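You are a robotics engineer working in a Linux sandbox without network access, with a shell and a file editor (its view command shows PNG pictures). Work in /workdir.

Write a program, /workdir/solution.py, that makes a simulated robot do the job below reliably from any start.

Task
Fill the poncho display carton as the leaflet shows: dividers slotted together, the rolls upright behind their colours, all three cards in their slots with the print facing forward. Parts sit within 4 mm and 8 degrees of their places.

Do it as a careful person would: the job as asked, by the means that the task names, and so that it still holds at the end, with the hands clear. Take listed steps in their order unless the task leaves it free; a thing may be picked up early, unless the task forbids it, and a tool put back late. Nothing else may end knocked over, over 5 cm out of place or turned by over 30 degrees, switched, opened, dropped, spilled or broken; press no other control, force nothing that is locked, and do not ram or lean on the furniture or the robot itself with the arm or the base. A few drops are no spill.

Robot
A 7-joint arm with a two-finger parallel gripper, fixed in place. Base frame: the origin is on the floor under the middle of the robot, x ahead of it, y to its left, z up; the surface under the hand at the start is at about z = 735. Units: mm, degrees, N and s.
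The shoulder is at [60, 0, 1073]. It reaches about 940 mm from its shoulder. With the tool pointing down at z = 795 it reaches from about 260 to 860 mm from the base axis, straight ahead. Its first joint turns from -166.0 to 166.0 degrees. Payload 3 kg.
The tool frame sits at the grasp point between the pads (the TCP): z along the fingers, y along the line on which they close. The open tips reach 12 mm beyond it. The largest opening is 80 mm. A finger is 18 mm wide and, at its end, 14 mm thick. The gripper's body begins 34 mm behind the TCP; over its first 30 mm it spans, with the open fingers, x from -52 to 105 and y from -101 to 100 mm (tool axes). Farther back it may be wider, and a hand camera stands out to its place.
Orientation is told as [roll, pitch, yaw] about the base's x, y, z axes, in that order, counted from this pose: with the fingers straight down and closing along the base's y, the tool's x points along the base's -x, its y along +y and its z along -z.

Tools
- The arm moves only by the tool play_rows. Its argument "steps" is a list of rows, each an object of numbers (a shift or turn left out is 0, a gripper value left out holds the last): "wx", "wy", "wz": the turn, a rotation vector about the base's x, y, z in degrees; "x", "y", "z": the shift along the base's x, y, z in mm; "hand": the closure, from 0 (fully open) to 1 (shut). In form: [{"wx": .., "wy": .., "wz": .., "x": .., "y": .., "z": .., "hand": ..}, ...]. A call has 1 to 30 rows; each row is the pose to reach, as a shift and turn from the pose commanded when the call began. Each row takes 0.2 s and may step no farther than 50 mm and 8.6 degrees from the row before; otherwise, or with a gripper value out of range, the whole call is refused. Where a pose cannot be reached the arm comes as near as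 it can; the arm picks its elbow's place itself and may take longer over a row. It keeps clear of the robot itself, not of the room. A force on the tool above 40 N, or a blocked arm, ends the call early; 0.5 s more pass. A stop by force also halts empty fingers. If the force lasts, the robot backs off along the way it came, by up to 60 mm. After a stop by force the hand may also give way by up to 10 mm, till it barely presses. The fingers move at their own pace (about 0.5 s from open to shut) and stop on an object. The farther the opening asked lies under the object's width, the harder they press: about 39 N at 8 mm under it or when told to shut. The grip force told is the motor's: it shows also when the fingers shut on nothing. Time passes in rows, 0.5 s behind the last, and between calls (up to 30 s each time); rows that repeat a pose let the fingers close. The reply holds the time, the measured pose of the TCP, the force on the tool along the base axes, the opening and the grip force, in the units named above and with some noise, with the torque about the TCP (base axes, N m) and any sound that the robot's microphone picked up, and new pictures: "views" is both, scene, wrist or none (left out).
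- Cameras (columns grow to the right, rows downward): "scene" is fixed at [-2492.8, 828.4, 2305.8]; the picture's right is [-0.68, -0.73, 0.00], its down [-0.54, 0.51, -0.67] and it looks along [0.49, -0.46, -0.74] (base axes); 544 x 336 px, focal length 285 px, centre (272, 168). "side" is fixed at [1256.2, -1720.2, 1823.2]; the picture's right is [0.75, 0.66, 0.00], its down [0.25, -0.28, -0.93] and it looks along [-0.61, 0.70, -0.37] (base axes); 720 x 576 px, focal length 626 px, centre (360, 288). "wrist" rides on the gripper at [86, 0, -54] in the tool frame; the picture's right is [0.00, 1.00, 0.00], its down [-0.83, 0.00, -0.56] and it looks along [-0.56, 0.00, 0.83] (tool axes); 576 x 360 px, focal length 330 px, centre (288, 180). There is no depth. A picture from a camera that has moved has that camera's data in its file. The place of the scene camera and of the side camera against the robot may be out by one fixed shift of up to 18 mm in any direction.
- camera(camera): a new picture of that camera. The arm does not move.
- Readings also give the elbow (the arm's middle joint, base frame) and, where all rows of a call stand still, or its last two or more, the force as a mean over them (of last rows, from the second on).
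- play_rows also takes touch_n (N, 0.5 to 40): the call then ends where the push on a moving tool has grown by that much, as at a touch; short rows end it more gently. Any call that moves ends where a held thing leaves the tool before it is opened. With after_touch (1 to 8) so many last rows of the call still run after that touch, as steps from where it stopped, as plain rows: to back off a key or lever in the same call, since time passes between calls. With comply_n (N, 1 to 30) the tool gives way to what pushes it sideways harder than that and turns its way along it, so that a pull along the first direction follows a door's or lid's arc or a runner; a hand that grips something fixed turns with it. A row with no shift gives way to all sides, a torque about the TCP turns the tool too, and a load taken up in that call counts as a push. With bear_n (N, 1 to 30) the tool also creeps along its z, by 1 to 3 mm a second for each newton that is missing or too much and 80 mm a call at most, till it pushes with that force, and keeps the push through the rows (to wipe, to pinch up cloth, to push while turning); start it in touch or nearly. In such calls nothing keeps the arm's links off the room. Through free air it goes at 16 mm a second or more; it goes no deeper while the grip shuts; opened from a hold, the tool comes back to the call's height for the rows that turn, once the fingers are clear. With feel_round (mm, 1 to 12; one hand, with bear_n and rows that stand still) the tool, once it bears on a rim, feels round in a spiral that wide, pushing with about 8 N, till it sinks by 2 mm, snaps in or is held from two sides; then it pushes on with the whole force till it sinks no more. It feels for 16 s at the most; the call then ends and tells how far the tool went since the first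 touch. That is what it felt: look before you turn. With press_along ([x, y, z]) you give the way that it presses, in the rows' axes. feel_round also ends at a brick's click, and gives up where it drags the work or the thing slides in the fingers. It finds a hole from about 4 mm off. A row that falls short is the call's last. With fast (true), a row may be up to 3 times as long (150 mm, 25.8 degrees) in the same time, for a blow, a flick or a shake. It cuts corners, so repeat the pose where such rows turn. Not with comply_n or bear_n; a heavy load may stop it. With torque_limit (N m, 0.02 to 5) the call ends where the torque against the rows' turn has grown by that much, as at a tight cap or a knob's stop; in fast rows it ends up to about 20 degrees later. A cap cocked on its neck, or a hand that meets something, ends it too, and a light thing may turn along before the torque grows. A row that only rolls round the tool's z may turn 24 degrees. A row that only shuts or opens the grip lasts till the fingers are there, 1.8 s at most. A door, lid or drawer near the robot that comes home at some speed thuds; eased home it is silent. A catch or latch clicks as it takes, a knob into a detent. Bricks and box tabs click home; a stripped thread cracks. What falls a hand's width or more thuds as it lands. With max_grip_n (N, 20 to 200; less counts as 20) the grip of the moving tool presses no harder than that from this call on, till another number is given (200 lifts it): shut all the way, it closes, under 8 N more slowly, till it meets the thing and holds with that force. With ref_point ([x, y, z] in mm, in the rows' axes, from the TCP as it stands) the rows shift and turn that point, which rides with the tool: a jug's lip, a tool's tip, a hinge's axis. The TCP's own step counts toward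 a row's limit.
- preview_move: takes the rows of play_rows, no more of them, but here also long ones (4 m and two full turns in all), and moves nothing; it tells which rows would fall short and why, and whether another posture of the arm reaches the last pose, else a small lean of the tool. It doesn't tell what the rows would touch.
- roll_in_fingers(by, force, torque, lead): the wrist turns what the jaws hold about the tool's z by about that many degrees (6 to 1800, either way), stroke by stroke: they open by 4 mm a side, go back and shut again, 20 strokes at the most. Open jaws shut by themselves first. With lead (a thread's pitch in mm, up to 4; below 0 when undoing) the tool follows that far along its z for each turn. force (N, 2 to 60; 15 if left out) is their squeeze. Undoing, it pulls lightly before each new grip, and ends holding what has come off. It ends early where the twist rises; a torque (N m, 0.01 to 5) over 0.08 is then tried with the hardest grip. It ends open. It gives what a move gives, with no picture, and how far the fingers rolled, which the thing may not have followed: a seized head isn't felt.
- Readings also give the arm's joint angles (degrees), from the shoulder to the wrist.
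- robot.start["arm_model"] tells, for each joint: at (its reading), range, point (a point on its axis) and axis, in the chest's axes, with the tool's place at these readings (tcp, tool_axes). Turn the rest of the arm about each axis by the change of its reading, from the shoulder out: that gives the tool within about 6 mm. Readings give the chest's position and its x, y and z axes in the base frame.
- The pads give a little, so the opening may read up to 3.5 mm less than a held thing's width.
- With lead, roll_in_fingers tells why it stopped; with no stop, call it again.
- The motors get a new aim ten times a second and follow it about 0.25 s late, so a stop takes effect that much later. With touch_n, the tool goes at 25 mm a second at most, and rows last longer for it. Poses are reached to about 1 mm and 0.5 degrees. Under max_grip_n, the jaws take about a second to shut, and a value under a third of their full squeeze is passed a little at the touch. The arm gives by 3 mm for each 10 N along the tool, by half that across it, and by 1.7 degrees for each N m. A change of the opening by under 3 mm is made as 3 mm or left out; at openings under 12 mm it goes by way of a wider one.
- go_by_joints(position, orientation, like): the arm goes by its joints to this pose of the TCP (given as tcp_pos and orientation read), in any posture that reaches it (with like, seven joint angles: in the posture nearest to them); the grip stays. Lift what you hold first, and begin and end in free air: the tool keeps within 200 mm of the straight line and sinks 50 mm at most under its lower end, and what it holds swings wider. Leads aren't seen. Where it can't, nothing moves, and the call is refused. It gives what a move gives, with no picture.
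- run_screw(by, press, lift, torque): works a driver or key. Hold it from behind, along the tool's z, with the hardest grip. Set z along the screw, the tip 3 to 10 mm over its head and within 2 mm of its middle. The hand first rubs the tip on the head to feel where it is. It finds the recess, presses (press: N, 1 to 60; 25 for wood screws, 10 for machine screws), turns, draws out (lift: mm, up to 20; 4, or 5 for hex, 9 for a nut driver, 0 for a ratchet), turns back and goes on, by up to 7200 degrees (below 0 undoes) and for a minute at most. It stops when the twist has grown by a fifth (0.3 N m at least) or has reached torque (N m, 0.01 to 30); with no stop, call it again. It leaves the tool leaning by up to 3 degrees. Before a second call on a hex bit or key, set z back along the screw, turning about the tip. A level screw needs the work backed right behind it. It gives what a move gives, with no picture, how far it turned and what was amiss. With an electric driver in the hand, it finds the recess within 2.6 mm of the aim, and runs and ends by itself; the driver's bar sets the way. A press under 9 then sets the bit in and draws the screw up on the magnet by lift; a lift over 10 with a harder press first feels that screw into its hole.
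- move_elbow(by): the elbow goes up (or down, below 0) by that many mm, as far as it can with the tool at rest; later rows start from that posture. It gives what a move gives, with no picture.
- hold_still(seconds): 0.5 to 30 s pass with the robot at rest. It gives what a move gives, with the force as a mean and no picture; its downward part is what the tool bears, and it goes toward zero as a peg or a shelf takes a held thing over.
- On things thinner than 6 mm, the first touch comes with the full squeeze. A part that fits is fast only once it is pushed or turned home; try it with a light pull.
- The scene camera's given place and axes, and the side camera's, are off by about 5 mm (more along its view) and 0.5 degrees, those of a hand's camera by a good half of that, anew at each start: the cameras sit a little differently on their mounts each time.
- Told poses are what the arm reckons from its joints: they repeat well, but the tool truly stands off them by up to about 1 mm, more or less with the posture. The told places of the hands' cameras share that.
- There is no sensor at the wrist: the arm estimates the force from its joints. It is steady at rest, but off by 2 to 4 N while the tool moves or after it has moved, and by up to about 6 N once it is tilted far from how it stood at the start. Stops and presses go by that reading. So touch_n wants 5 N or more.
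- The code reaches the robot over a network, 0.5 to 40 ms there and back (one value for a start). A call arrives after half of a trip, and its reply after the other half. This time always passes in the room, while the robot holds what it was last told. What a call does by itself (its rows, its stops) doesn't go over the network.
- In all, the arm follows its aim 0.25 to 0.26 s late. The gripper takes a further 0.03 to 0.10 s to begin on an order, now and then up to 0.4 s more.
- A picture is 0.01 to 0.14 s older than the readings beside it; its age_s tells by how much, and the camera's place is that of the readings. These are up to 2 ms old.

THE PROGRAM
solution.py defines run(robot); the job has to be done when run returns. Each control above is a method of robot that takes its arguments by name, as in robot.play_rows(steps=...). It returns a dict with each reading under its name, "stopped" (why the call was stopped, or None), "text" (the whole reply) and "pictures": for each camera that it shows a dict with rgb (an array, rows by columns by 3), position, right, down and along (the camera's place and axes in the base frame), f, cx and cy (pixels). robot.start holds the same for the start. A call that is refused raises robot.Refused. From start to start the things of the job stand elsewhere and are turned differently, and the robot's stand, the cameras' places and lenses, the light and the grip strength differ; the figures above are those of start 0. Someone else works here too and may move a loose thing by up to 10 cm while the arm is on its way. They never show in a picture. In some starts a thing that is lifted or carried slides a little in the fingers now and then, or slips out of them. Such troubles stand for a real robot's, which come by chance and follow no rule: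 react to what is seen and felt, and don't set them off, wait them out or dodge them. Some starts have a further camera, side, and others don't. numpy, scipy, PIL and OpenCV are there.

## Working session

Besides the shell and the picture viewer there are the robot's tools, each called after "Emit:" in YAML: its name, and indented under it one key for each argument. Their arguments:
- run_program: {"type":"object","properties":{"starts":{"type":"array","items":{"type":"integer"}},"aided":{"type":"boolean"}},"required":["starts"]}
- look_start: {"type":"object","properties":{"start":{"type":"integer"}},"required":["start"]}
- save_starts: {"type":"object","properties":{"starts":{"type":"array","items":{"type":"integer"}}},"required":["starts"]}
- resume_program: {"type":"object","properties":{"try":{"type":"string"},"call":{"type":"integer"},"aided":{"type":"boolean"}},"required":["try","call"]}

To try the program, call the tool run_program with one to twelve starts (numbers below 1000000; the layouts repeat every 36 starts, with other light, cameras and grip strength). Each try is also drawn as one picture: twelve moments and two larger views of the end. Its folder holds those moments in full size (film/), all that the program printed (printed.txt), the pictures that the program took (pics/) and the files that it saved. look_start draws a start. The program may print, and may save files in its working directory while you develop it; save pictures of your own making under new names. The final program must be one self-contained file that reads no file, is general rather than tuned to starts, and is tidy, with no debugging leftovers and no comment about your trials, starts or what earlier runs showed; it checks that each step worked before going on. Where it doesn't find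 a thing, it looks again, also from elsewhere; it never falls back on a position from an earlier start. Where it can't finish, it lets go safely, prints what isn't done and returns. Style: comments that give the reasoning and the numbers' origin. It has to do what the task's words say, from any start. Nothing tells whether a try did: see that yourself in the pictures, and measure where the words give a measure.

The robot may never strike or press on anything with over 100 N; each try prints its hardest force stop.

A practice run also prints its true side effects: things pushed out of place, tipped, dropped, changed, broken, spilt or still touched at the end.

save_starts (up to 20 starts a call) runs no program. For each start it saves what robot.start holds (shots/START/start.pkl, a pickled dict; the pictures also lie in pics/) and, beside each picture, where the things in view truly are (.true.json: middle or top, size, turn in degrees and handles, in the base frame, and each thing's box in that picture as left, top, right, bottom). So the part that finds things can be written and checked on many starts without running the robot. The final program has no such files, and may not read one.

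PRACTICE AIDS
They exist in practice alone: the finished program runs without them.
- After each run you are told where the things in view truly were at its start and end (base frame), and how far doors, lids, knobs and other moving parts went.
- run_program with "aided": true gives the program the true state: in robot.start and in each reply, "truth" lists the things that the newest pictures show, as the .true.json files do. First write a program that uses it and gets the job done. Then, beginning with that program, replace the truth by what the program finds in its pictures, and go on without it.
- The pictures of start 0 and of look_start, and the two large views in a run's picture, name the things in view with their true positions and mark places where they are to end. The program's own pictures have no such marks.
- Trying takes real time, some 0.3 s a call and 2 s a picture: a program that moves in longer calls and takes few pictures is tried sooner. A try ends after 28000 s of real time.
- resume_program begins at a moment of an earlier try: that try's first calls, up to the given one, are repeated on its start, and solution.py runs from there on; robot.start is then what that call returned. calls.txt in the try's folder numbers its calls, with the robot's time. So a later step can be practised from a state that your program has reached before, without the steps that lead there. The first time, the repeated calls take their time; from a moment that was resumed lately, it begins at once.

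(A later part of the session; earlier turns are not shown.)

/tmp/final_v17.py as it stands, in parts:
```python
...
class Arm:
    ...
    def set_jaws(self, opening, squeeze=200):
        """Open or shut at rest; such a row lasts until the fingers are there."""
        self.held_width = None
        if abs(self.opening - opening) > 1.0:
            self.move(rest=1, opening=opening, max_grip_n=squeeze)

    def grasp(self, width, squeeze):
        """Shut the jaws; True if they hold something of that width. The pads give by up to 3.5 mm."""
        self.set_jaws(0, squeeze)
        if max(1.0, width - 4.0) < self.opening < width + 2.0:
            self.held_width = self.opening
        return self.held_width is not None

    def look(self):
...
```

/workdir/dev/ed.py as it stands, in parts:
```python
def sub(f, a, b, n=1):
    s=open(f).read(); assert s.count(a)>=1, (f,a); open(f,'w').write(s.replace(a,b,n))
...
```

```bash
cd /workdir && cat dev/final.sh dev/build.sh; cat dev/ed.py; echo ----; cat dev/slips2.py | head -50; echo ----; sed -n 76,82p runs/046_start180/calls.txt | cut -c1-250
```

```text
#!/bin/bash
cd /workdir; cat src/a_base.py src/b_find.py src/b2_fallen.py src/c_job.py src/d_mend.py | grep -v "^ *log(" > solution.py; python3 -m py_compile solution.py; awk 'length>120{print FILENAME": "FNR}' solution.py; wc -l solution.py
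#!/bin/bash
cd /workdir; cat src/a_base.py src/b_find.py src/b2_fallen.py src/c_job.py src/d_mend.py $@ src/z_dev.py > solution.py; python3 -m py_compile solution.py
def sub(f, a, b, n=1):
    s=open(f).read(); assert s.count(a)>=1, (f,a); open(f,'w').write(s.replace(a,b,n))
def between(f, a, b, new):
    s=open(f).read(); i=s.index(a); j=s.index(b,i+1) if b else len(s); open(f,'w').write(s[:i]+new+s[j:])
A,B,B2,C,D='src/a_base.py','src/b_find.py','src/b2_fallen.py','src/c_job.py','src/d_mend.py'
----
import re,glob,sys
for f in sorted(glob.glob('runs/*/log.txt')):
    if int(f[5:8])<int(sys.argv[1]): continue
    L=open(f).read().split('\n'); name=None
    for i,l in enumerate(L):
        if l.startswith('## grip'): name=' '.join(l.split()[2:4])
        if 'left the tool' in l and 'sheet' in l and not l.startswith('##'):
            p=[round(float(x)) for x in re.search(r'p=\[([^\]]*)\]',l)[1].split()]
            out=[];n=0
            for x in L[i+1:]:
                if x.startswith('## FOUND') and not out: out.append(re.sub(r'\s+',' ',re.sub(r'\.\d+ ',' ',x[9:x.index(']')+1])))
                if x.startswith(('## PUSH ','## RESCUE')): n+=1
                if x.startswith('## seated'): out.append('OK'); break
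                if x.startswith('## TROUBLE') and ('lies where' in x or 'not found' in x or 'could not' in x): out.append(x[11:70]); break
            print(f.split('/')[1],name,p,l.split()[2].split('/')[-2:],n,*out)
----
76 171.0 s go_by_joints
77 176.4 s play_rows
78 179.9 s play_rows
79 180.8 s play_rows
80 181.9 s play_rows
81 182.8 s play_rows
82 184.3 s play_rows
```

```bash
cd /workdir && cat > solution.py <<'EOF'
def run(robot):
    def show(tag, r):
        print(tag, r['tcp_pos'], r['contact_force'], r['gripper_width'], r['grip_force'], r.get('stopped'))
    show('start', robot.start)
    show('shut', robot.play_rows(steps=[{'hand': 1.0}], max_grip_n=40))
    show('lift', robot.play_rows(steps=[{'z': z} for z in (5, 10, 16, 28, 40)]))
EOF
```

```text
(no output)
```

Emit:
resume_program:
  try: "046_start180"
  call: 79

```text
start 180: the program ran to its end; ended at 183 s after 2 calls; force stops 1, the hardest at 40 N; side effects: poncho cross0 is still touched; picture: runs/047_start180/film.png
truly, at the start (base frame, mm): long divider middle [95.0, 555.0, 774.0], turned -45.0 degrees; long divider middle [126.0, 585.0, 774.0], turned -45.0 degrees; short divider middle [156.0, 616.0, 774.0], turned -45.0 degrees; short divider middle [187.0, 646.0, 774.0], turned -45.0 degrees; short divider middle [217.0, 677.0, 774.0], turned -45.0 degrees; yellow poncho roll middle [549.0, 119.0, 796.0], turned -36.0 degrees; yellow poncho roll middle [611.0, 281.0, 796.0], turned 66.0 degrees; yellow poncho roll middle [433.0, 235.0, 796.0], turned -70.0 degrees; red poncho roll middle [607.0, 177.0, 796.0], turned -35.0 degrees; red poncho roll middle [665.0, 351.0, 796.0], turned -50.0 degrees; red poncho roll middle [491.0, 293.0, 796.0], turned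 -69.0 degrees; blue poncho roll middle [665.0, 235.0, 796.0], turned -34.0 degrees; blue poncho roll middle [491.0, 177.0, 796.0], turned -53.0 degrees; blue poncho roll middle [549.0, 351.0, 796.0], turned -68.0 degrees; green poncho roll middle [722.0, 282.0, 796.0], turned 55.0 degrees; green poncho roll middle [549.0, 235.0, 796.0], turned -52.0 degrees
truly, at the end (base frame, mm): long divider middle [420.0, 489.0, 778.0], turned -45.0 degrees; long divider middle [383.0, 451.0, 778.0], turned -45.0 degrees; short divider middle [156.0, 616.0, 814.0], turned -45.0 degrees; short divider middle [187.0, 646.0, 774.0], turned -45.0 degrees; short divider middle [217.0, 677.0, 774.0], turned -45.0 degrees; yellow poncho roll middle [549.0, 119.0, 796.0], turned -36.0 degrees; yellow poncho roll middle [611.0, 281.0, 796.0], turned 65.0 degrees; yellow poncho roll middle [433.0, 235.0, 796.0], turned -70.0 degrees; red poncho roll middle [607.0, 177.0, 796.0], turned -35.0 degrees; red poncho roll middle [665.0, 351.0, 796.0], turned -50.0 degrees; red poncho roll middle [491.0, 293.0, 796.0], turned -69.0 degrees; blue poncho roll middle [665.0, 235.0, 796.0], turned -34.0 degrees; blue poncho roll middle [491.0, 177.0, 796.0], turned -53.0 degrees; blue poncho roll middle [549.0, 351.0, 796.0], turned -68.0 degrees; green poncho roll middle [722.0, 282.0, 796.0], turned 55.0 degrees; green poncho roll middle [549.0, 235.0, 796.0], turned -52.0 degrees
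start [157.7, 615.8, 782.8] [0.1, -0.4, -0.2] 3.9 0.0 stopped in row 1: the force on the tool passed its limit at 40 N (the readings are from after the stop); the commanded pose is now the measured one
shut [157.7, 615.7, 782.8] [0.1, -0.3, -0.4] 3.1 42.7 None
lift [157.5, 616.1, 823.2] [0.7, -0.7, -2.0] 3.1 42.5 None
```

```bash
cd /workdir && python3 - <<'EOF'
import sys; sys.path.insert(0,'dev')
from ed import *
sub(A, """        self.set_jaws(0, squeeze)
        if max(1.0, width - 4.0) < self.opening < width + 2.0:
""", """        self.set_jaws(0, squeeze)
        if self.stopped:        # a jolt at the first touch halts the fingers before they press
            self.set_jaws(0, squeeze)
        if not self.stopped and max(1.0, width - 4.0) < self.opening < width + 2.0:
""")
EOF
dev/final.sh; diff dev/snap/final_v17.py solution.py; for r in 042 043 044 045; do echo "== $r"; head -c 1500 runs/${r}_start217/printed.txt; ls runs/${r}_start217/pics | head -30 | tr '\n' ' '; done
```

```text
1926 solution.py
268c268,270
<         if max(1.0, width - 4.0) < self.opening < width + 2.0:
---
>         if self.stopped:        # a jolt at the first touch halts the fingers before they press
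>             self.set_jaws(0, squeeze)
>         if not self.stopped and max(1.0, width - 4.0) < self.opening < width + 2.0:
== 042
start 413.7 [613.2, 160.1, 854.6] 45.5 None [([613.0, 160.0, 826.0], 0)]
rise 415.0 [613.2, 160.4, 977.5] 0.0 stopped in row 4: the held thing left the tool; the commanded pose is now the measured one [([703.0, 145.0, 764.0], 96)]
0 None None None None [([703.0, 145.0, 764.0], 96)]
1 None None None None [([704.0, 142.0, 763.0], 97)]
2 None None None None [([705.0, 139.0, 763.0], 96)]
3 None None None None [([705.0, 135.0, 762.0], 95)]
4 None None None None [([706.0, 132.0, 761.0], 94)]
5 None None None None [([706.0, 127.0, 758.0], 91)]
6 None None None None [([743.0, -30.0, 758.0], 90)]
7 None None None None [([763.0, -66.0, 52.0], 126)]
250_side.json 250_side.png 251_side.json 251_side.png 252_side.json 252_side.png 253_side.json 253_side.png 254_side.json 254_side.png 255_side.json 255_side.png 257_side.json 257_side.png 259_side.json 259_side.png == 043
start 411.2 [613.4, 160.4, 825.0] 59.6 0.0 None [([613.0, 161.0, 796.0], 0)]
grasp 412.5 [613.3, 160.3, 824.9] 45.5 22.1 None [([613.0, 161.0, 796.0], 0)]
lift 413.6 [613.1, 160.5, 855.3] 45.5 22.3 None [([613.0, 160.0, 827.0], 0)]
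rise 414.9 [613.3, 160.7, 977.5] 41.4 0.1 stopped in row 4: the held thing left the tool; the commanded pose is now the measured one [([714.0, 164.0, 774.0], 112)]
0 415.8 [613.2, 160.7, 977.6] 41.4 0.1 None [([732.0, 31.0, 758.0], 90)]
1 416.7 [613.2, 160.7, 977.5] 41.4 0.0 None [([792.0, -129.0, 48.0], 95)]
250_wrist.json 250_wrist.png 251_wrist.json 251_wrist.png == 044
deeper 412.1 [613.8, 160.3, 815.4] 59.6 0.0 None [([613.0, 161.0, 796.0], 0)]
grasp 413.5 [613.6, 160.2, 815.0] 45.5 22.1 None [([613.0, 160.0, 796.0], 1)]
lift 414.6 [613.8, 160.3, 845.2] 45.5 21.7 None [([613.0, 160.0, 826.0], 1)]
rise 415.9 [612.9, 160.9, 966.3] 45.5 21.9 None [([612.0, 161.0, 948.0], 1)]
0 416.8 [613.1, 161.0, 966.7] 45.5 22.2 None [([613.0, 161.0, 948.0], 1)]
1 417.7 [613.1, 161.0, 966.7] 45.5 22.0 None [([613.0, 161.0, 948.0], 1)]
252_wrist.json 252_wrist.png 253_wrist.json 253_wrist.png == 045
deeper 412.1 [613.4, 160.4, 825.2] 59.6 0.0 None [([613.0, 161.0, 796.0], 0)]
grasp 413.5 [613.3, 160.4, 825.2] 45.5 22.3 None [([613.0, 161.0, 796.0], 0)]
lift 414.6 [613.4, 160.2, 855.3] 45.5 22.2 None [([613.0, 160.0, 826.0], 0)]
rise 415.9 [612.8, 160.6, 976.5] 45.5 21.7 None [([613.0, 161.0, 948.0], 0)]
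0 416.8 [613.1, 160.6, 977.2] 45.5 22.4 None [([613.0, 161.0, 948.0], 0)]
1 417.7 [613.1, 160.7, 977.2] 45.5 22.0 None [([613.0, 161.0, 948.0], 0)]
252_wrist.json 252_wrist.png 253_wrist.json 253_wrist.png 
```

```bash
cd /workdir && cp solution.py dev/snap/final_v18.py && grep -c "truth" solution.py; grep -n "open(" solution.py | head
```

```text
1
```

Emit:
run_program:
  starts: [224,225,226,227,228,229,230,231,232,233,234,235]

```text
start 224: the program ran to its end; ended at 785 s after 413 calls; force stops 0; side effects: none; picture: runs/048_start224/film.png
truly, at the start (base frame, mm): long divider middle [166.0, 555.0, 774.0], turned -45.0 degrees; long divider middle [197.0, 585.0, 774.0], turned -45.0 degrees; short divider middle [227.0, 616.0, 774.0], turned -45.0 degrees; short divider middle [257.0, 646.0, 774.0], turned -45.0 degrees; short divider middle [288.0, 677.0, 774.0], turned -45.0 degrees; yellow poncho roll middle [619.0, 98.0, 796.0], turned -157.0 degrees; yellow poncho roll middle [677.0, 293.0, 796.0], turned -51.0 degrees; yellow poncho roll middle [488.0, 226.0, 796.0], turned 64.0 degrees; red poncho roll middle [677.0, 177.0, 796.0], turned -35.0 degrees; red poncho roll middle [735.0, 351.0, 796.0], turned -50.0 degrees; red poncho roll middle [561.0, 293.0, 796.0], turned -69.0 degrees; blue poncho roll middle [735.0, 235.0, 796.0], turned -34.0 degrees; blue poncho roll middle [573.0, 177.0, 796.0], turned -35.0 degrees; blue poncho roll middle [619.0, 351.0, 796.0], turned -68.0 degrees; green poncho roll middle [793.0, 293.0, 796.0], turned -33.0 degrees; green poncho roll middle [619.0, 235.0, 796.0], turned -52.0 degrees
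truly, at the end (base frame, mm): long divider middle [489.0, 486.0, 778.0], turned -45.0 degrees; long divider middle [451.0, 449.0, 778.0], turned -46.0 degrees; short divider middle [433.0, 505.0, 778.0], turned -136.0 degrees; short divider middle [470.0, 468.0, 778.0], turned -136.0 degrees; short divider middle [507.0, 431.0, 778.0], turned -135.0 degrees; yellow poncho roll middle [414.0, 523.0, 800.0], turned -157.0 degrees; yellow poncho roll middle [377.0, 487.0, 800.0], turned -52.0 degrees; yellow poncho roll middle [453.0, 561.0, 800.0], turned 64.0 degrees; red poncho roll middle [451.0, 485.0, 800.0], turned -35.0 degrees; red poncho roll middle [413.0, 449.0, 800.0], turned -50.0 degrees; red poncho roll middle [489.0, 523.0, 800.0], turned -70.0 degrees; blue poncho roll middle [451.0, 411.0, 800.0], turned -34.0 degrees; blue poncho roll middle [527.0, 486.0, 800.0], turned -35.0 degrees; blue poncho roll middle [489.0, 448.0, 800.0], turned -68.0 degrees; green poncho roll middle [488.0, 374.0, 800.0], turned -33.0 degrees; green poncho roll middle [564.0, 448.0, 800.0], turned -53.0 degrees
The carton is filled.

start 225: the program ran to its end; ended at 946 s after 511 calls; force stops 0; side effects: none; picture: runs/048_start225/film.png
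truly, at the start (base frame, mm): long divider middle [202.0, 590.0, 774.0], turned -45.0 degrees; long divider middle [232.0, 621.0, 774.0], turned -45.0 degrees; short divider middle [262.0, 651.0, 774.0], turned -45.0 degrees; short divider middle [293.0, 682.0, 774.0], turned -45.0 degrees; short divider middle [323.0, 712.0, 774.0], turned -45.0 degrees; yellow poncho roll middle [652.0, 143.0, 796.0], turned 14.0 degrees; yellow poncho roll middle [713.0, 328.0, 796.0], turned -51.0 degrees; yellow poncho roll middle [539.0, 270.0, 796.0], turned -70.0 degrees; red poncho roll middle [713.0, 212.0, 796.0], turned -35.0 degrees; red poncho roll middle [771.0, 386.0, 796.0], turned -50.0 degrees; red poncho roll middle [597.0, 328.0, 796.0], turned -69.0 degrees; blue poncho roll middle [771.0, 270.0, 796.0], turned -34.0 degrees; blue poncho roll middle [597.0, 212.0, 796.0], turned -53.0 degrees; blue poncho roll middle [655.0, 386.0, 796.0], turned -68.0 degrees; green poncho roll middle [829.0, 328.0, 796.0], turned -33.0 degrees; green poncho roll middle [655.0, 270.0, 796.0], turned -52.0 degrees
truly, at the end (base frame, mm): long divider middle [524.0, 523.0, 778.0], turned -45.0 degrees; long divider middle [487.0, 485.0, 778.0], turned -45.0 degrees; short divider middle [468.0, 541.0, 778.0], turned -135.0 degrees; short divider middle [506.0, 504.0, 778.0], turned -135.0 degrees; short divider middle [543.0, 467.0, 778.0], turned -135.0 degrees; yellow poncho roll middle [450.0, 560.0, 800.0], turned 14.0 degrees; yellow poncho roll middle [411.0, 522.0, 800.0], turned -52.0 degrees; yellow poncho roll middle [488.0, 597.0, 800.0], turned -70.0 degrees; red poncho roll middle [487.0, 522.0, 800.0], turned -35.0 degrees; red poncho roll middle [449.0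, 484.0, 800.0], turned -51.0 degrees; red poncho roll middle [525.0, 560.0, 800.0], turned -69.0 degrees; blue poncho roll middle [487.0, 448.0, 800.0], turned -34.0 degrees; blue poncho roll middle [562.0, 522.0, 800.0], turned -53.0 degrees; blue poncho roll middle [524.0, 485.0, 800.0], turned -68.0 degrees; green poncho roll middle [525.0, 409.0, 800.0], turned -33.0 degrees; green poncho roll middle [599.0, 485.0, 800.0], turned -52.0 degrees
The carton is filled.

start 226: the program ran to its end; ended at 1153 s after 599 calls; force stops 0; side effects: none; picture: runs/048_start226/film.png
truly, at the start (base frame, mm): long divider middle [202.0, 590.0, 774.0], turned -45.0 degrees; long divider middle [232.0, 621.0, 774.0], turned -45.0 degrees; short divider middle [262.0, 651.0, 774.0], turned -45.0 degrees; short divider middle [293.0, 682.0, 774.0], turned -45.0 degrees; short divider middle [323.0, 712.0, 774.0], turned -45.0 degrees; yellow poncho roll middle [655.0, 154.0, 796.0], turned -36.0 degrees; yellow poncho roll middle [713.0, 328.0, 796.0], turned -51.0 degrees; yellow poncho roll middle [539.0, 270.0, 796.0], turned -70.0 degrees; red poncho roll middle [713.0, 212.0, 796.0], turned -35.0 degrees; red poncho roll middle [771.0, 386.0, 796.0], turned -50.0 degrees; red poncho roll middle [597.0, 328.0, 796.0], turned -69.0 degrees; blue poncho roll middle [760.0, 278.0, 796.0], turned -64.0 degrees; blue poncho roll middle [597.0, 212.0, 796.0], turned -53.0 degrees; blue poncho roll middle [655.0, 386.0, 796.0], turned -68.0 degrees; green poncho roll middle [829.0, 328.0, 796.0], turned -33.0 degrees; green poncho roll middle [655.0, 270.0, 796.0], turned -52.0 degrees
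truly, at the end (base frame, mm): long divider middle [524.0, 522.0, 778.0], turned -45.0 degrees; long divider middle [486.0, 484.0, 778.0], turned -45.0 degrees; short divider middle [467.0, 540.0, 778.0], turned -135.0 degrees; short divider middle [505.0, 503.0, 778.0], turned -135.0 degrees; short divider middle [542.0, 466.0, 778.0], turned -135.0 degrees; yellow poncho roll middle [448.0, 559.0, 800.0], turned -36.0 degrees; yellow poncho roll middle [412.0, 522.0, 800.0], turned -51.0 degrees; yellow poncho roll middle [487.0, 596.0, 800.0], turned -70.0 degrees; red poncho roll middle [487.0, 521.0, 800.0], turned -35.0 degrees; red poncho roll middle [449.0, 484.0, 800.0], turned -51.0 degrees; red poncho roll middle [524.0, 559.0, 800.0], turned -69.0 degrees; blue poncho roll middle [487.0, 446.0, 800.0], turned -64.0 degrees; blue poncho roll middle [561.0, 522.0, 800.0], turned -53.0 degrees; blue poncho roll middle [523.0, 484.0, 800.0], turned -68.0 degrees; green poncho roll middle [524.0, 409.0, 800.0], turned -34.0 degrees; green poncho roll middle [599.0, 484.0, 800.0], turned -52.0 degrees
The carton is filled.

start 227: the program ran to its end; ended at 826 s after 440 calls; force stops 1, the hardest at 40 N; side effects: none; picture: runs/048_start227/film.png
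truly, at the start (base frame, mm): long divider middle [166.0, 555.0, 774.0], turned -45.0 degrees; long divider middle [197.0, 585.0, 774.0], turned -45.0 degrees; short divider middle [227.0, 616.0, 774.0], turned -45.0 degrees; short divider middle [257.0, 646.0, 774.0], turned -45.0 degrees; short divider middle [288.0, 677.0, 774.0], turned -45.0 degrees; yellow poncho roll middle [619.0, 119.0, 796.0], turned -36.0 degrees; yellow poncho roll middle [677.0, 293.0, 796.0], turned -51.0 degrees; yellow poncho roll middle [503.0, 235.0, 796.0], turned -70.0 degrees; red poncho roll middle [677.0, 177.0, 796.0], turned -35.0 degrees; red poncho roll middle [735.0, 351.0, 796.0], turned -50.0 degrees; red poncho roll middle [561.0, 293.0, 796.0], turned -69.0 degrees; blue poncho roll middle [735.0, 235.0, 796.0], turned -34.0 degrees; blue poncho roll middle [561.0, 177.0, 796.0], turned -53.0 degrees; blue poncho roll middle [619.0, 351.0, 796.0], turned -68.0 degrees; green poncho roll middle [776.0, 292.0, 796.0], turned 28.0 degrees; green poncho roll middle [619.0, 235.0, 796.0], turned -52.0 degrees
truly, at the end (base frame, mm): long divider middle [490.0, 488.0, 778.0], turned -45.0 degrees; long divider middle [452.0, 450.0, 778.0], turned -45.0 degrees; short divider middle [434.0, 507.0, 778.0], turned -136.0 degrees; short divider middle [471.0, 469.0, 778.0], turned -136.0 degrees; short divider middle [508.0, 432.0, 778.0], turned -135.0 degrees; yellow poncho roll middle [415.0, 525.0, 800.0], turned -36.0 degrees; yellow poncho roll middle [378.0, 488.0, 800.0], turned -51.0 degrees; yellow poncho roll middle [453.0, 563.0, 800.0], turned -70.0 degrees; red poncho roll middle [452.0, 488.0, 800.0], turned -35.0 degrees; red poncho roll middle [415.0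, 451.0, 800.0], turned -50.0 degrees; red poncho roll middle [491.0, 525.0, 800.0], turned -70.0 degrees; blue poncho roll middle [452.0, 413.0, 800.0], turned -34.0 degrees; blue poncho roll middle [527.0, 488.0, 800.0], turned -54.0 degrees; blue poncho roll middle [490.0, 450.0, 800.0], turned -69.0 degrees; green poncho roll middle [490.0, 375.0, 800.0], turned 27.0 degrees; green poncho roll middle [565.0, 450.0, 800.0], turned -53.0 degrees
The carton is filled.

start 228: the program ran to its end; ended at 841 s after 450 calls; force stops 0; side effects: none; picture: runs/048_start228/film.png
truly, at the start (base frame, mm): long divider middle [-11.0, 590.0, 774.0], turned -45.0 degrees; long divider middle [20.0, 621.0, 774.0], turned -45.0 degrees; short divider middle [50.0, 651.0, 774.0], turned -45.0 degrees; short divider middle [81.0, 682.0, 774.0], turned -45.0 degrees; short divider middle [111.0, 712.0, 774.0], turned -45.0 degrees; yellow poncho roll middle [443.0, 154.0, 796.0], turned -36.0 degrees; yellow poncho roll middle [501.0, 328.0, 796.0], turned -51.0 degrees; yellow poncho roll middle [323.0, 291.0, 796.0], turned -38.0 degrees; red poncho roll middle [506.0, 204.0, 796.0], turned -152.0 degrees; red poncho roll middle [559.0, 386.0, 796.0], turned -50.0 degrees; red poncho roll middle [397.0, 329.0, 796.0], turned 32.0 degrees; blue poncho roll middle [559.0, 270.0, 796.0], turned -34.0 degrees; blue poncho roll middle [397.0, 209.0, 796.0], turned 143.0 degrees; blue poncho roll middle [443.0, 386.0, 796.0], turned -68.0 degrees; green poncho roll middle [617.0, 328.0, 796.0], turned -33.0 degrees; green poncho roll middle [443.0, 270.0, 796.0], turned -52.0 degrees
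truly, at the end (base frame, mm): long divider middle [314.0, 524.0, 778.0], turned -45.0 degrees; long divider middle [276.0, 486.0, 778.0], turned -45.0 degrees; short divider middle [257.0, 542.0, 778.0], turned -136.0 degrees; short divider middle [295.0, 505.0, 778.0], turned -135.0 degrees; short divider middle [332.0, 468.0, 778.0], turned -135.0 degrees; yellow poncho roll middle [238.0, 560.0, 800.0], turned -36.0 degrees; yellow poncho roll middle [201.0, 525.0, 800.0], turned -51.0 degrees; yellow poncho roll middle [276.0, 599.0, 800.0], turned -38.0 degrees; red poncho roll middle [275.0, 524.0, 800.0], turned -152.0 degrees; red poncho roll middle [238.0, 486.0, 800.0], turned -52.0 degrees; red poncho roll middle [313.0, 562.0, 800.0], turned 32.0 degrees; blue poncho roll middle [276.0, 449.0, 800.0], turned -34.0 degrees; blue poncho roll middle [351.0, 524.0, 800.0], turned 143.0 degrees; blue poncho roll middle [313.0, 486.0, 800.0], turned -68.0 degrees; green poncho roll middle [313.0, 411.0, 800.0], turned -33.0 degrees; green poncho roll middle [388.0, 486.0, 800.0], turned -52.0 degrees
The carton is filled.

start 229: the program ran to its end; ended at 781 s after 413 calls; force stops 0; side effects: none; picture: runs/048_start229/film.png
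truly, at the start (base frame, mm): long divider middle [95.0, 626.0, 774.0], turned -45.0 degrees; long divider middle [126.0, 656.0, 774.0], turned -45.0 degrees; short divider middle [156.0, 687.0, 774.0], turned -45.0 degrees; short divider middle [187.0, 717.0, 774.0], turned -45.0 degrees; short divider middle [217.0, 747.0, 774.0], turned -45.0 degrees; yellow poncho roll middle [549.0, 189.0, 796.0], turned -36.0 degrees; yellow poncho roll middle [607.0, 363.0, 796.0], turned -51.0 degrees; yellow poncho roll middle [433.0, 305.0, 796.0], turned -70.0 degrees; red poncho roll middle [607.0, 247.0, 796.0], turned -35.0 degrees; red poncho roll middle [665.0, 421.0, 796.0], turned -50.0 degrees; red poncho roll middle [491.0, 363.0, 796.0], turned -69.0 degrees; blue poncho roll middle [665.0, 305.0, 796.0], turned -34.0 degrees; blue poncho roll middle [491.0, 247.0, 796.0], turned -53.0 degrees; blue poncho roll middle [549.0, 421.0, 796.0], turned -68.0 degrees; green poncho roll middle [723.0, 363.0, 796.0], turned -33.0 degrees; green poncho roll middle [549.0, 305.0, 796.0], turned -52.0 degrees
truly, at the end (base frame, mm): long divider middle [420.0, 558.0, 778.0], turned -45.0 degrees; long divider middle [383.0, 521.0, 778.0], turned -45.0 degrees; short divider middle [364.0, 577.0, 778.0], turned -135.0 degrees; short divider middle [401.0, 539.0, 778.0], turned -135.0 degrees; short divider middle [439.0, 502.0, 778.0], turned -135.0 degrees; yellow poncho roll middle [345.0, 596.0, 800.0], turned -36.0 degrees; yellow poncho roll middle [308.0, 558.0, 800.0], turned -51.0 degrees; yellow poncho roll middle [383.0, 633.0, 800.0], turned -70.0 degrees; red poncho roll middle [382.0, 558.0, 800.0], turned -34.0 degrees; red poncho roll middle [346.0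, 520.0, 800.0], turned -50.0 degrees; red poncho roll middle [420.0, 596.0, 800.0], turned -69.0 degrees; blue poncho roll middle [382.0, 483.0, 800.0], turned -34.0 degrees; blue poncho roll middle [458.0, 559.0, 800.0], turned -53.0 degrees; blue poncho roll middle [419.0, 521.0, 800.0], turned -68.0 degrees; green poncho roll middle [420.0, 446.0, 800.0], turned -33.0 degrees; green poncho roll middle [495.0, 520.0, 800.0], turned -52.0 degrees
The carton is filled.

start 230: the program ran to its end; ended at 778 s after 413 calls; force stops 0; side effects: none; picture: runs/048_start230/film.png
truly, at the start (base frame, mm): long divider middle [166.0, 484.0, 774.0], turned -45.0 degrees; long divider middle [197.0, 515.0, 774.0], turned -45.0 degrees; short divider middle [227.0, 545.0, 774.0], turned -45.0 degrees; short divider middle [257.0, 576.0, 774.0], turned -45.0 degrees; short divider middle [288.0, 606.0, 774.0], turned -45.0 degrees; yellow poncho roll middle [619.0, 48.0, 796.0], turned -36.0 degrees; yellow poncho roll middle [677.0, 222.0, 796.0], turned -51.0 degrees; yellow poncho roll middle [503.0, 164.0, 796.0], turned -70.0 degrees; red poncho roll middle [677.0, 106.0, 796.0], turned -35.0 degrees; red poncho roll middle [735.0, 280.0, 796.0], turned -50.0 degrees; red poncho roll middle [561.0, 222.0, 796.0], turned -69.0 degrees; blue poncho roll middle [735.0, 164.0, 796.0], turned -34.0 degrees; blue poncho roll middle [579.0, 110.0, 796.0], turned -58.0 degrees; blue poncho roll middle [619.0, 280.0, 796.0], turned -68.0 degrees; green poncho roll middle [793.0, 222.0, 796.0], turned -33.0 degrees; green poncho roll middle [619.0, 164.0, 796.0], turned -52.0 degrees
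truly, at the end (base frame, mm): long divider middle [492.0, 417.0, 778.0], turned -45.0 degrees; long divider middle [455.0, 380.0, 778.0], turned -45.0 degrees; short divider middle [437.0, 436.0, 778.0], turned -135.0 degrees; short divider middle [474.0, 399.0, 778.0], turned -135.0 degrees; short divider middle [511.0, 360.0, 778.0], turned -135.0 degrees; yellow poncho roll middle [417.0, 455.0, 800.0], turned -36.0 degrees; yellow poncho roll middle [380.0, 417.0, 800.0], turned -51.0 degrees; yellow poncho roll middle [455.0, 492.0, 800.0], turned -70.0 degrees; red poncho roll middle [454.0, 418.0, 800.0], turned -35.0 degrees; red poncho roll middle [417.0, 379.0, 800.0], turned -50.0 degrees; red poncho roll middle [492.0, 455.0, 800.0], turned -69.0 degrees; blue poncho roll middle [455.0, 342.0, 800.0], turned -34.0 degrees; blue poncho roll middle [530.0, 417.0, 800.0], turned -57.0 degrees; blue poncho roll middle [492.0, 380.0, 800.0], turned -68.0 degrees; green poncho roll middle [492.0, 305.0, 800.0], turned -33.0 degrees; green poncho roll middle [567.0, 379.0, 800.0], turned -52.0 degrees
The carton is filled.

start 231: the program ran to its end; ended at 799 s after 427 calls; force stops 0; side effects: none; picture: runs/048_start231/film.png
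truly, at the start (base frame, mm): long divider middle [60.0, 520.0, 774.0], turned -45.0 degrees; long divider middle [91.0, 550.0, 774.0], turned -45.0 degrees; short divider middle [121.0, 581.0, 774.0], turned -45.0 degrees; short divider middle [151.0, 611.0, 774.0], turned -45.0 degrees; short divider middle [182.0, 641.0, 774.0], turned -45.0 degrees; yellow poncho roll middle [513.0, 83.0, 796.0], turned -36.0 degrees; yellow poncho roll middle [571.0, 257.0, 796.0], turned -51.0 degrees; yellow poncho roll middle [397.0, 199.0, 796.0], turned -70.0 degrees; red poncho roll middle [578.0, 129.0, 796.0], turned 69.0 degrees; red poncho roll middle [629.0, 315.0, 796.0], turned -50.0 degrees; red poncho roll middle [455.0, 257.0, 796.0], turned -69.0 degrees; blue poncho roll middle [629.0, 199.0, 796.0], turned -34.0 degrees; blue poncho roll middle [455.0, 141.0, 796.0], turned -53.0 degrees; blue poncho roll middle [513.0, 315.0, 796.0], turned -68.0 degrees; green poncho roll middle [687.0, 257.0, 796.0], turned -33.0 degrees; green poncho roll middle [513.0, 199.0, 796.0], turned -52.0 degrees
truly, at the end (base frame, mm): long divider middle [384.0, 454.0, 778.0], turned -45.0 degrees; long divider middle [347.0, 416.0, 778.0], turned -45.0 degrees; short divider middle [328.0, 472.0, 778.0], turned -135.0 degrees; short divider middle [366.0, 436.0, 778.0], turned -135.0 degrees; short divider middle [402.0, 398.0, 778.0], turned -135.0 degrees; yellow poncho roll middle [309.0, 491.0, 800.0], turned -36.0 degrees; yellow poncho roll middle [272.0, 454.0, 800.0], turned -51.0 degrees; yellow poncho roll middle [347.0, 529.0, 800.0], turned -70.0 degrees; red poncho roll middle [347.0, 454.0, 800.0], turned 69.0 degrees; red poncho roll middle [309.0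, 416.0, 800.0], turned -50.0 degrees; red poncho roll middle [384.0, 492.0, 800.0], turned -69.0 degrees; blue poncho roll middle [348.0, 379.0, 800.0], turned -34.0 degrees; blue poncho roll middle [422.0, 454.0, 800.0], turned -53.0 degrees; blue poncho roll middle [385.0, 416.0, 800.0], turned -68.0 degrees; green poncho roll middle [384.0, 341.0, 800.0], turned -34.0 degrees; green poncho roll middle [460.0, 417.0, 800.0], turned -52.0 degrees
The carton is filled.

start 232: the program ran to its end; ended at 1014 s after 539 calls; force stops 0; side effects: none; picture: runs/048_start232/film.png
truly, at the start (base frame, mm): long divider middle [237.0, 555.0, 774.0], turned -45.0 degrees; long divider middle [267.0, 585.0, 774.0], turned -45.0 degrees; short divider middle [298.0, 616.0, 774.0], turned -45.0 degrees; short divider middle [328.0, 646.0, 774.0], turned -45.0 degrees; short divider middle [359.0, 677.0, 774.0], turned -45.0 degrees; yellow poncho roll middle [690.0, 119.0, 796.0], turned -36.0 degrees; yellow poncho roll middle [748.0, 293.0, 796.0], turned -51.0 degrees; yellow poncho roll middle [583.0, 249.0, 796.0], turned -43.0 degrees; red poncho roll middle [748.0, 177.0, 796.0], turned -35.0 degrees; red poncho roll middle [806.0, 351.0, 796.0], turned -50.0 degrees; red poncho roll middle [632.0, 293.0, 796.0], turned -69.0 degrees; blue poncho roll middle [806.0, 235.0, 796.0], turned -34.0 degrees; blue poncho roll middle [634.0, 168.0, 796.0], turned 45.0 degrees; blue poncho roll middle [690.0, 351.0, 796.0], turned -68.0 degrees; green poncho roll middle [880.0, 294.0, 796.0], turned -48.0 degrees; green poncho roll middle [690.0, 235.0, 796.0], turned -52.0 degrees
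truly, at the end (base frame, mm): long divider middle [560.0, 486.0, 778.0], turned -45.0 degrees; long divider middle [523.0, 449.0, 778.0], turned -45.0 degrees; short divider middle [504.0, 505.0, 778.0], turned -135.0 degrees; short divider middle [542.0, 468.0, 778.0], turned -135.0 degrees; short divider middle [579.0, 430.0, 778.0], turned -135.0 degrees; yellow poncho roll middle [486.0, 524.0, 800.0], turned -36.0 degrees; yellow poncho roll middle [447.0, 486.0, 800.0], turned -51.0 degrees; yellow poncho roll middle [522.0, 562.0, 800.0], turned -43.0 degrees; red poncho roll middle [522.0, 486.0, 800.0], turned -35.0 degrees; red poncho roll middle [485.0, 449.0, 800.0], turned -49.0 degrees; red poncho roll middle [560.0, 524.0, 800.0], turned -69.0 degrees; blue poncho roll middle [523.0, 411.0, 800.0], turned -34.0 degrees; blue poncho roll middle [597.0, 486.0, 800.0], turned 45.0 degrees; blue poncho roll middle [560.0, 449.0, 800.0], turned -69.0 degrees; green poncho roll middle [560.0, 374.0, 800.0], turned -47.0 degrees; green poncho roll middle [635.0, 450.0, 800.0], turned -52.0 degrees
The carton is filled.

start 233: the program ran to its end; ended at 831 s after 440 calls; force stops 0; side effects: none; picture: runs/048_start233/film.png
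truly, at the start (base frame, mm): long divider middle [25.0, 555.0, 774.0], turned -45.0 degrees; long divider middle [55.0, 585.0, 774.0], turned -45.0 degrees; short divider middle [86.0, 616.0, 774.0], turned -45.0 degrees; short divider middle [116.0, 646.0, 774.0], turned -45.0 degrees; short divider middle [146.0, 677.0, 774.0], turned -45.0 degrees; yellow poncho roll middle [478.0, 119.0, 796.0], turned -36.0 degrees; yellow poncho roll middle [536.0, 293.0, 796.0], turned -51.0 degrees; yellow poncho roll middle [362.0, 235.0, 796.0], turned -70.0 degrees; red poncho roll middle [536.0, 177.0, 796.0], turned -35.0 degrees; red poncho roll middle [594.0, 351.0, 796.0], turned -50.0 degrees; red poncho roll middle [420.0, 293.0, 796.0], turned -69.0 degrees; blue poncho roll middle [594.0, 235.0, 796.0], turned -34.0 degrees; blue poncho roll middle [420.0, 177.0, 796.0], turned -53.0 degrees; blue poncho roll middle [478.0, 351.0, 796.0], turned -68.0 degrees; green poncho roll middle [652.0, 293.0, 796.0], turned -33.0 degrees; green poncho roll middle [478.0, 235.0, 796.0], turned -52.0 degrees
truly, at the end (base frame, mm): long divider middle [350.0, 490.0, 778.0], turned -45.0 degrees; long divider middle [312.0, 452.0, 778.0], turned -45.0 degrees; short divider middle [294.0, 509.0, 778.0], turned -135.0 degrees; short divider middle [331.0, 471.0, 778.0], turned -135.0 degrees; short divider middle [368.0, 433.0, 778.0], turned -135.0 degrees; yellow poncho roll middle [275.0, 526.0, 800.0], turned -35.0 degrees; yellow poncho roll middle [237.0, 488.0, 800.0], turned -51.0 degrees; yellow poncho roll middle [313.0, 564.0, 800.0], turned -70.0 degrees; red poncho roll middle [312.0, 489.0, 800.0], turned -35.0 degrees; red poncho roll middle [275.0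, 451.0, 800.0], turned -50.0 degrees; red poncho roll middle [350.0, 527.0, 800.0], turned -69.0 degrees; blue poncho roll middle [312.0, 413.0, 800.0], turned -34.0 degrees; blue poncho roll middle [388.0, 489.0, 800.0], turned -53.0 degrees; blue poncho roll middle [350.0, 451.0, 800.0], turned -68.0 degrees; green poncho roll middle [350.0, 377.0, 800.0], turned -33.0 degrees; green poncho roll middle [425.0, 451.0, 800.0], turned -53.0 degrees
The carton is filled.

start 234: the program ran to its end; ended at 769 s after 409 calls; force stops 0; side effects: none; picture: runs/048_start234/film.png
truly, at the start (base frame, mm): long divider middle [131.0, 449.0, 774.0], turned -45.0 degrees; long divider middle [161.0, 479.0, 774.0], turned -45.0 degrees; short divider middle [192.0, 510.0, 774.0], turned -45.0 degrees; short divider middle [222.0, 540.0, 774.0], turned -45.0 degrees; short divider middle [252.0, 571.0, 774.0], turned -45.0 degrees; yellow poncho roll middle [581.0, -3.0, 796.0], turned -139.0 degrees; yellow poncho roll middle [642.0, 187.0, 796.0], turned -51.0 degrees; yellow poncho roll middle [468.0, 129.0, 796.0], turned -70.0 degrees; red poncho roll middle [653.0, 56.0, 796.0], turned 75.0 degrees; red poncho roll middle [700.0, 245.0, 796.0], turned -50.0 degrees; red poncho roll middle [526.0, 187.0, 796.0], turned -69.0 degrees; blue poncho roll middle [700.0, 129.0, 796.0], turned -34.0 degrees; blue poncho roll middle [526.0, 71.0, 796.0], turned -53.0 degrees; blue poncho roll middle [584.0, 245.0, 796.0], turned -68.0 degrees; green poncho roll middle [758.0, 187.0, 796.0], turned -33.0 degrees; green poncho roll middle [584.0, 129.0, 796.0], turned -52.0 degrees
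truly, at the end (base frame, mm): long divider middle [454.0, 381.0, 778.0], turned -45.0 degrees; long divider middle [417.0, 344.0, 778.0], turned -45.0 degrees; short divider middle [398.0, 400.0, 778.0], turned -135.0 degrees; short divider middle [435.0, 363.0, 778.0], turned -135.0 degrees; short divider middle [473.0, 325.0, 778.0], turned -135.0 degrees; yellow poncho roll middle [379.0, 419.0, 800.0], turned -139.0 degrees; yellow poncho roll middle [342.0, 382.0, 800.0], turned -51.0 degrees; yellow poncho roll middle [418.0, 456.0, 800.0], turned -70.0 degrees; red poncho roll middle [416.0, 381.0, 800.0], turned 75.0 degrees; red poncho roll middle [380.0, 343.0, 800.0], turned -50.0 degrees; red poncho roll middle [455.0, 418.0, 800.0], turned -69.0 degrees; blue poncho roll middle [417.0, 306.0, 800.0], turned -34.0 degrees; blue poncho roll middle [492.0, 380.0, 800.0], turned -53.0 degrees; blue poncho roll middle [454.0, 343.0, 800.0], turned -68.0 degrees; green poncho roll middle [454.0, 268.0, 800.0], turned -33.0 degrees; green poncho roll middle [529.0, 344.0, 800.0], turned -52.0 degrees
The carton is filled.

start 235: the program ran to its end; ended at 1467 s after 748 calls; force stops 0; side effects: none; picture: runs/048_start235/film.png
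truly, at the start (base frame, mm): long divider middle [166.0, 626.0, 774.0], turned -45.0 degrees; long divider middle [197.0, 656.0, 774.0], turned -45.0 degrees; short divider middle [227.0, 687.0, 774.0], turned -45.0 degrees; short divider middle [257.0, 717.0, 774.0], turned -45.0 degrees; short divider middle [288.0, 747.0, 774.0], turned -45.0 degrees; yellow poncho roll middle [619.0, 190.0, 796.0], turned -36.0 degrees; yellow poncho roll middle [677.0, 363.0, 796.0], turned -51.0 degrees; yellow poncho roll middle [503.0, 305.0, 796.0], turned -70.0 degrees; red poncho roll middle [677.0, 247.0, 796.0], turned -35.0 degrees; red poncho roll middle [735.0, 421.0, 796.0], turned -50.0 degrees; red poncho roll middle [561.0, 363.0, 796.0], turned -69.0 degrees; blue poncho roll middle [735.0, 305.0, 796.0], turned -34.0 degrees; blue poncho roll middle [561.0, 247.0, 796.0], turned -53.0 degrees; blue poncho roll middle [619.0, 421.0, 796.0], turned -68.0 degrees; green poncho roll middle [807.0, 375.0, 796.0], turned -33.0 degrees; green poncho roll middle [619.0, 305.0, 796.0], turned -52.0 degrees
truly, at the end (base frame, mm): long divider middle [490.0, 558.0, 778.0], turned -45.0 degrees; long divider middle [452.0, 520.0, 778.0], turned -45.0 degrees; short divider middle [434.0, 577.0, 778.0], turned -135.0 degrees; short divider middle [472.0, 539.0, 778.0], turned -135.0 degrees; short divider middle [508.0, 502.0, 778.0], turned -135.0 degrees; yellow poncho roll middle [415.0, 594.0, 800.0], turned -35.0 degrees; yellow poncho roll middle [377.0, 558.0, 800.0], turned -51.0 degrees; yellow poncho roll middle [452.0, 632.0, 800.0], turned -70.0 degrees; red poncho roll middle [452.0, 557.0, 800.0], turned -35.0 degrees; red poncho roll middle [415.0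, 520.0, 800.0], turned -50.0 degrees; red poncho roll middle [488.0, 596.0, 800.0], turned -69.0 degrees; blue poncho roll middle [452.0, 483.0, 800.0], turned -34.0 degrees; blue poncho roll middle [527.0, 558.0, 800.0], turned -53.0 degrees; blue poncho roll middle [490.0, 520.0, 800.0], turned -68.0 degrees; green poncho roll middle [490.0, 445.0, 800.0], turned -34.0 degrees; green poncho roll middle [564.0, 520.0, 800.0], turned -52.0 degrees
Stopped: the NEW card lies where the fingers can neither get under it nor push it.
Not done: NEW card.
```

```bash
cd /workdir && cat dev/last.py && cat dev/meas.py && grep -n "truth" solution.py && python3 dev/last.py 048 1
```

```text
import sys,glob,cv2,numpy as np
ims=[]
for r in sorted(glob.glob(f'runs/{sys.argv[1]}_start*')):
    f=sorted(glob.glob(r+'/pics/*_wrist.png'),key=lambda s:int(s.split('/')[-1].split('_')[0]))
    im=cv2.imread(f[-int(sys.argv[2])]); im=np.ascontiguousarray(im[::-1,::-1]); cv2.putText(im,r[-3:],(5,20),0,.7,(255,0,255),2); ims.append(im)
while len(ims)%3: ims.append(ims[0]*0)
cv2.imwrite('/tmp/m.png',np.vstack([np.hstack(ims[i:i+3]) for i in range(0,len(ims),3)]))
import sys,numpy as np
from scipy.optimize import least_squares
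for line in sys.stdin:
    if not line.strip(): continue
    name,div,rolls=line.split('|')
    D=np.array(div.split(),float).reshape(-1,2); T=rolls.split()
    nominal=np.array([(26.5,0),(-26.5,0),(0,53),(0,0),(0,-53)])[:len(D)]
    R=lambda a:np.array([[np.cos(a),-np.sin(a)],[np.sin(a),np.cos(a)]])
    f=least_squares(lambda p:(nominal@R(p[2]).T+p[:2]-D).ravel(),[*D[3],np.arctan2(*(D[0]-D[1])[::-1])]); p=f.x
    out=[]
    for c,x,y in zip(T[::3],T[1::3],T[2::3]):
        uv=(np.array([float(x),float(y)])-p[:2])@R(p[2]); v=dict(y=79.5,r=26.5,b=-26.5,g=-79.5)[c]
        out.append((np.hypot(uv[0]-53*round(uv[0]/53),uv[1]-v),c,round(uv[0]/53),(uv-(53*round(uv[0]/53),v)).round(1)))
    out.sort(key=lambda o:-o[0])
    print(name,'dividers',np.abs(f.fun).max().round(1),'cells',len({o[1:3] for o in out}),'worst',[(round(float(o[0]),1),o[1],o[2],o[3].tolist()) for o in out[:2]])
1363:        # So many guesses that some come within the widest gap of the truth; a fiftieth lie round an earlier one.
```

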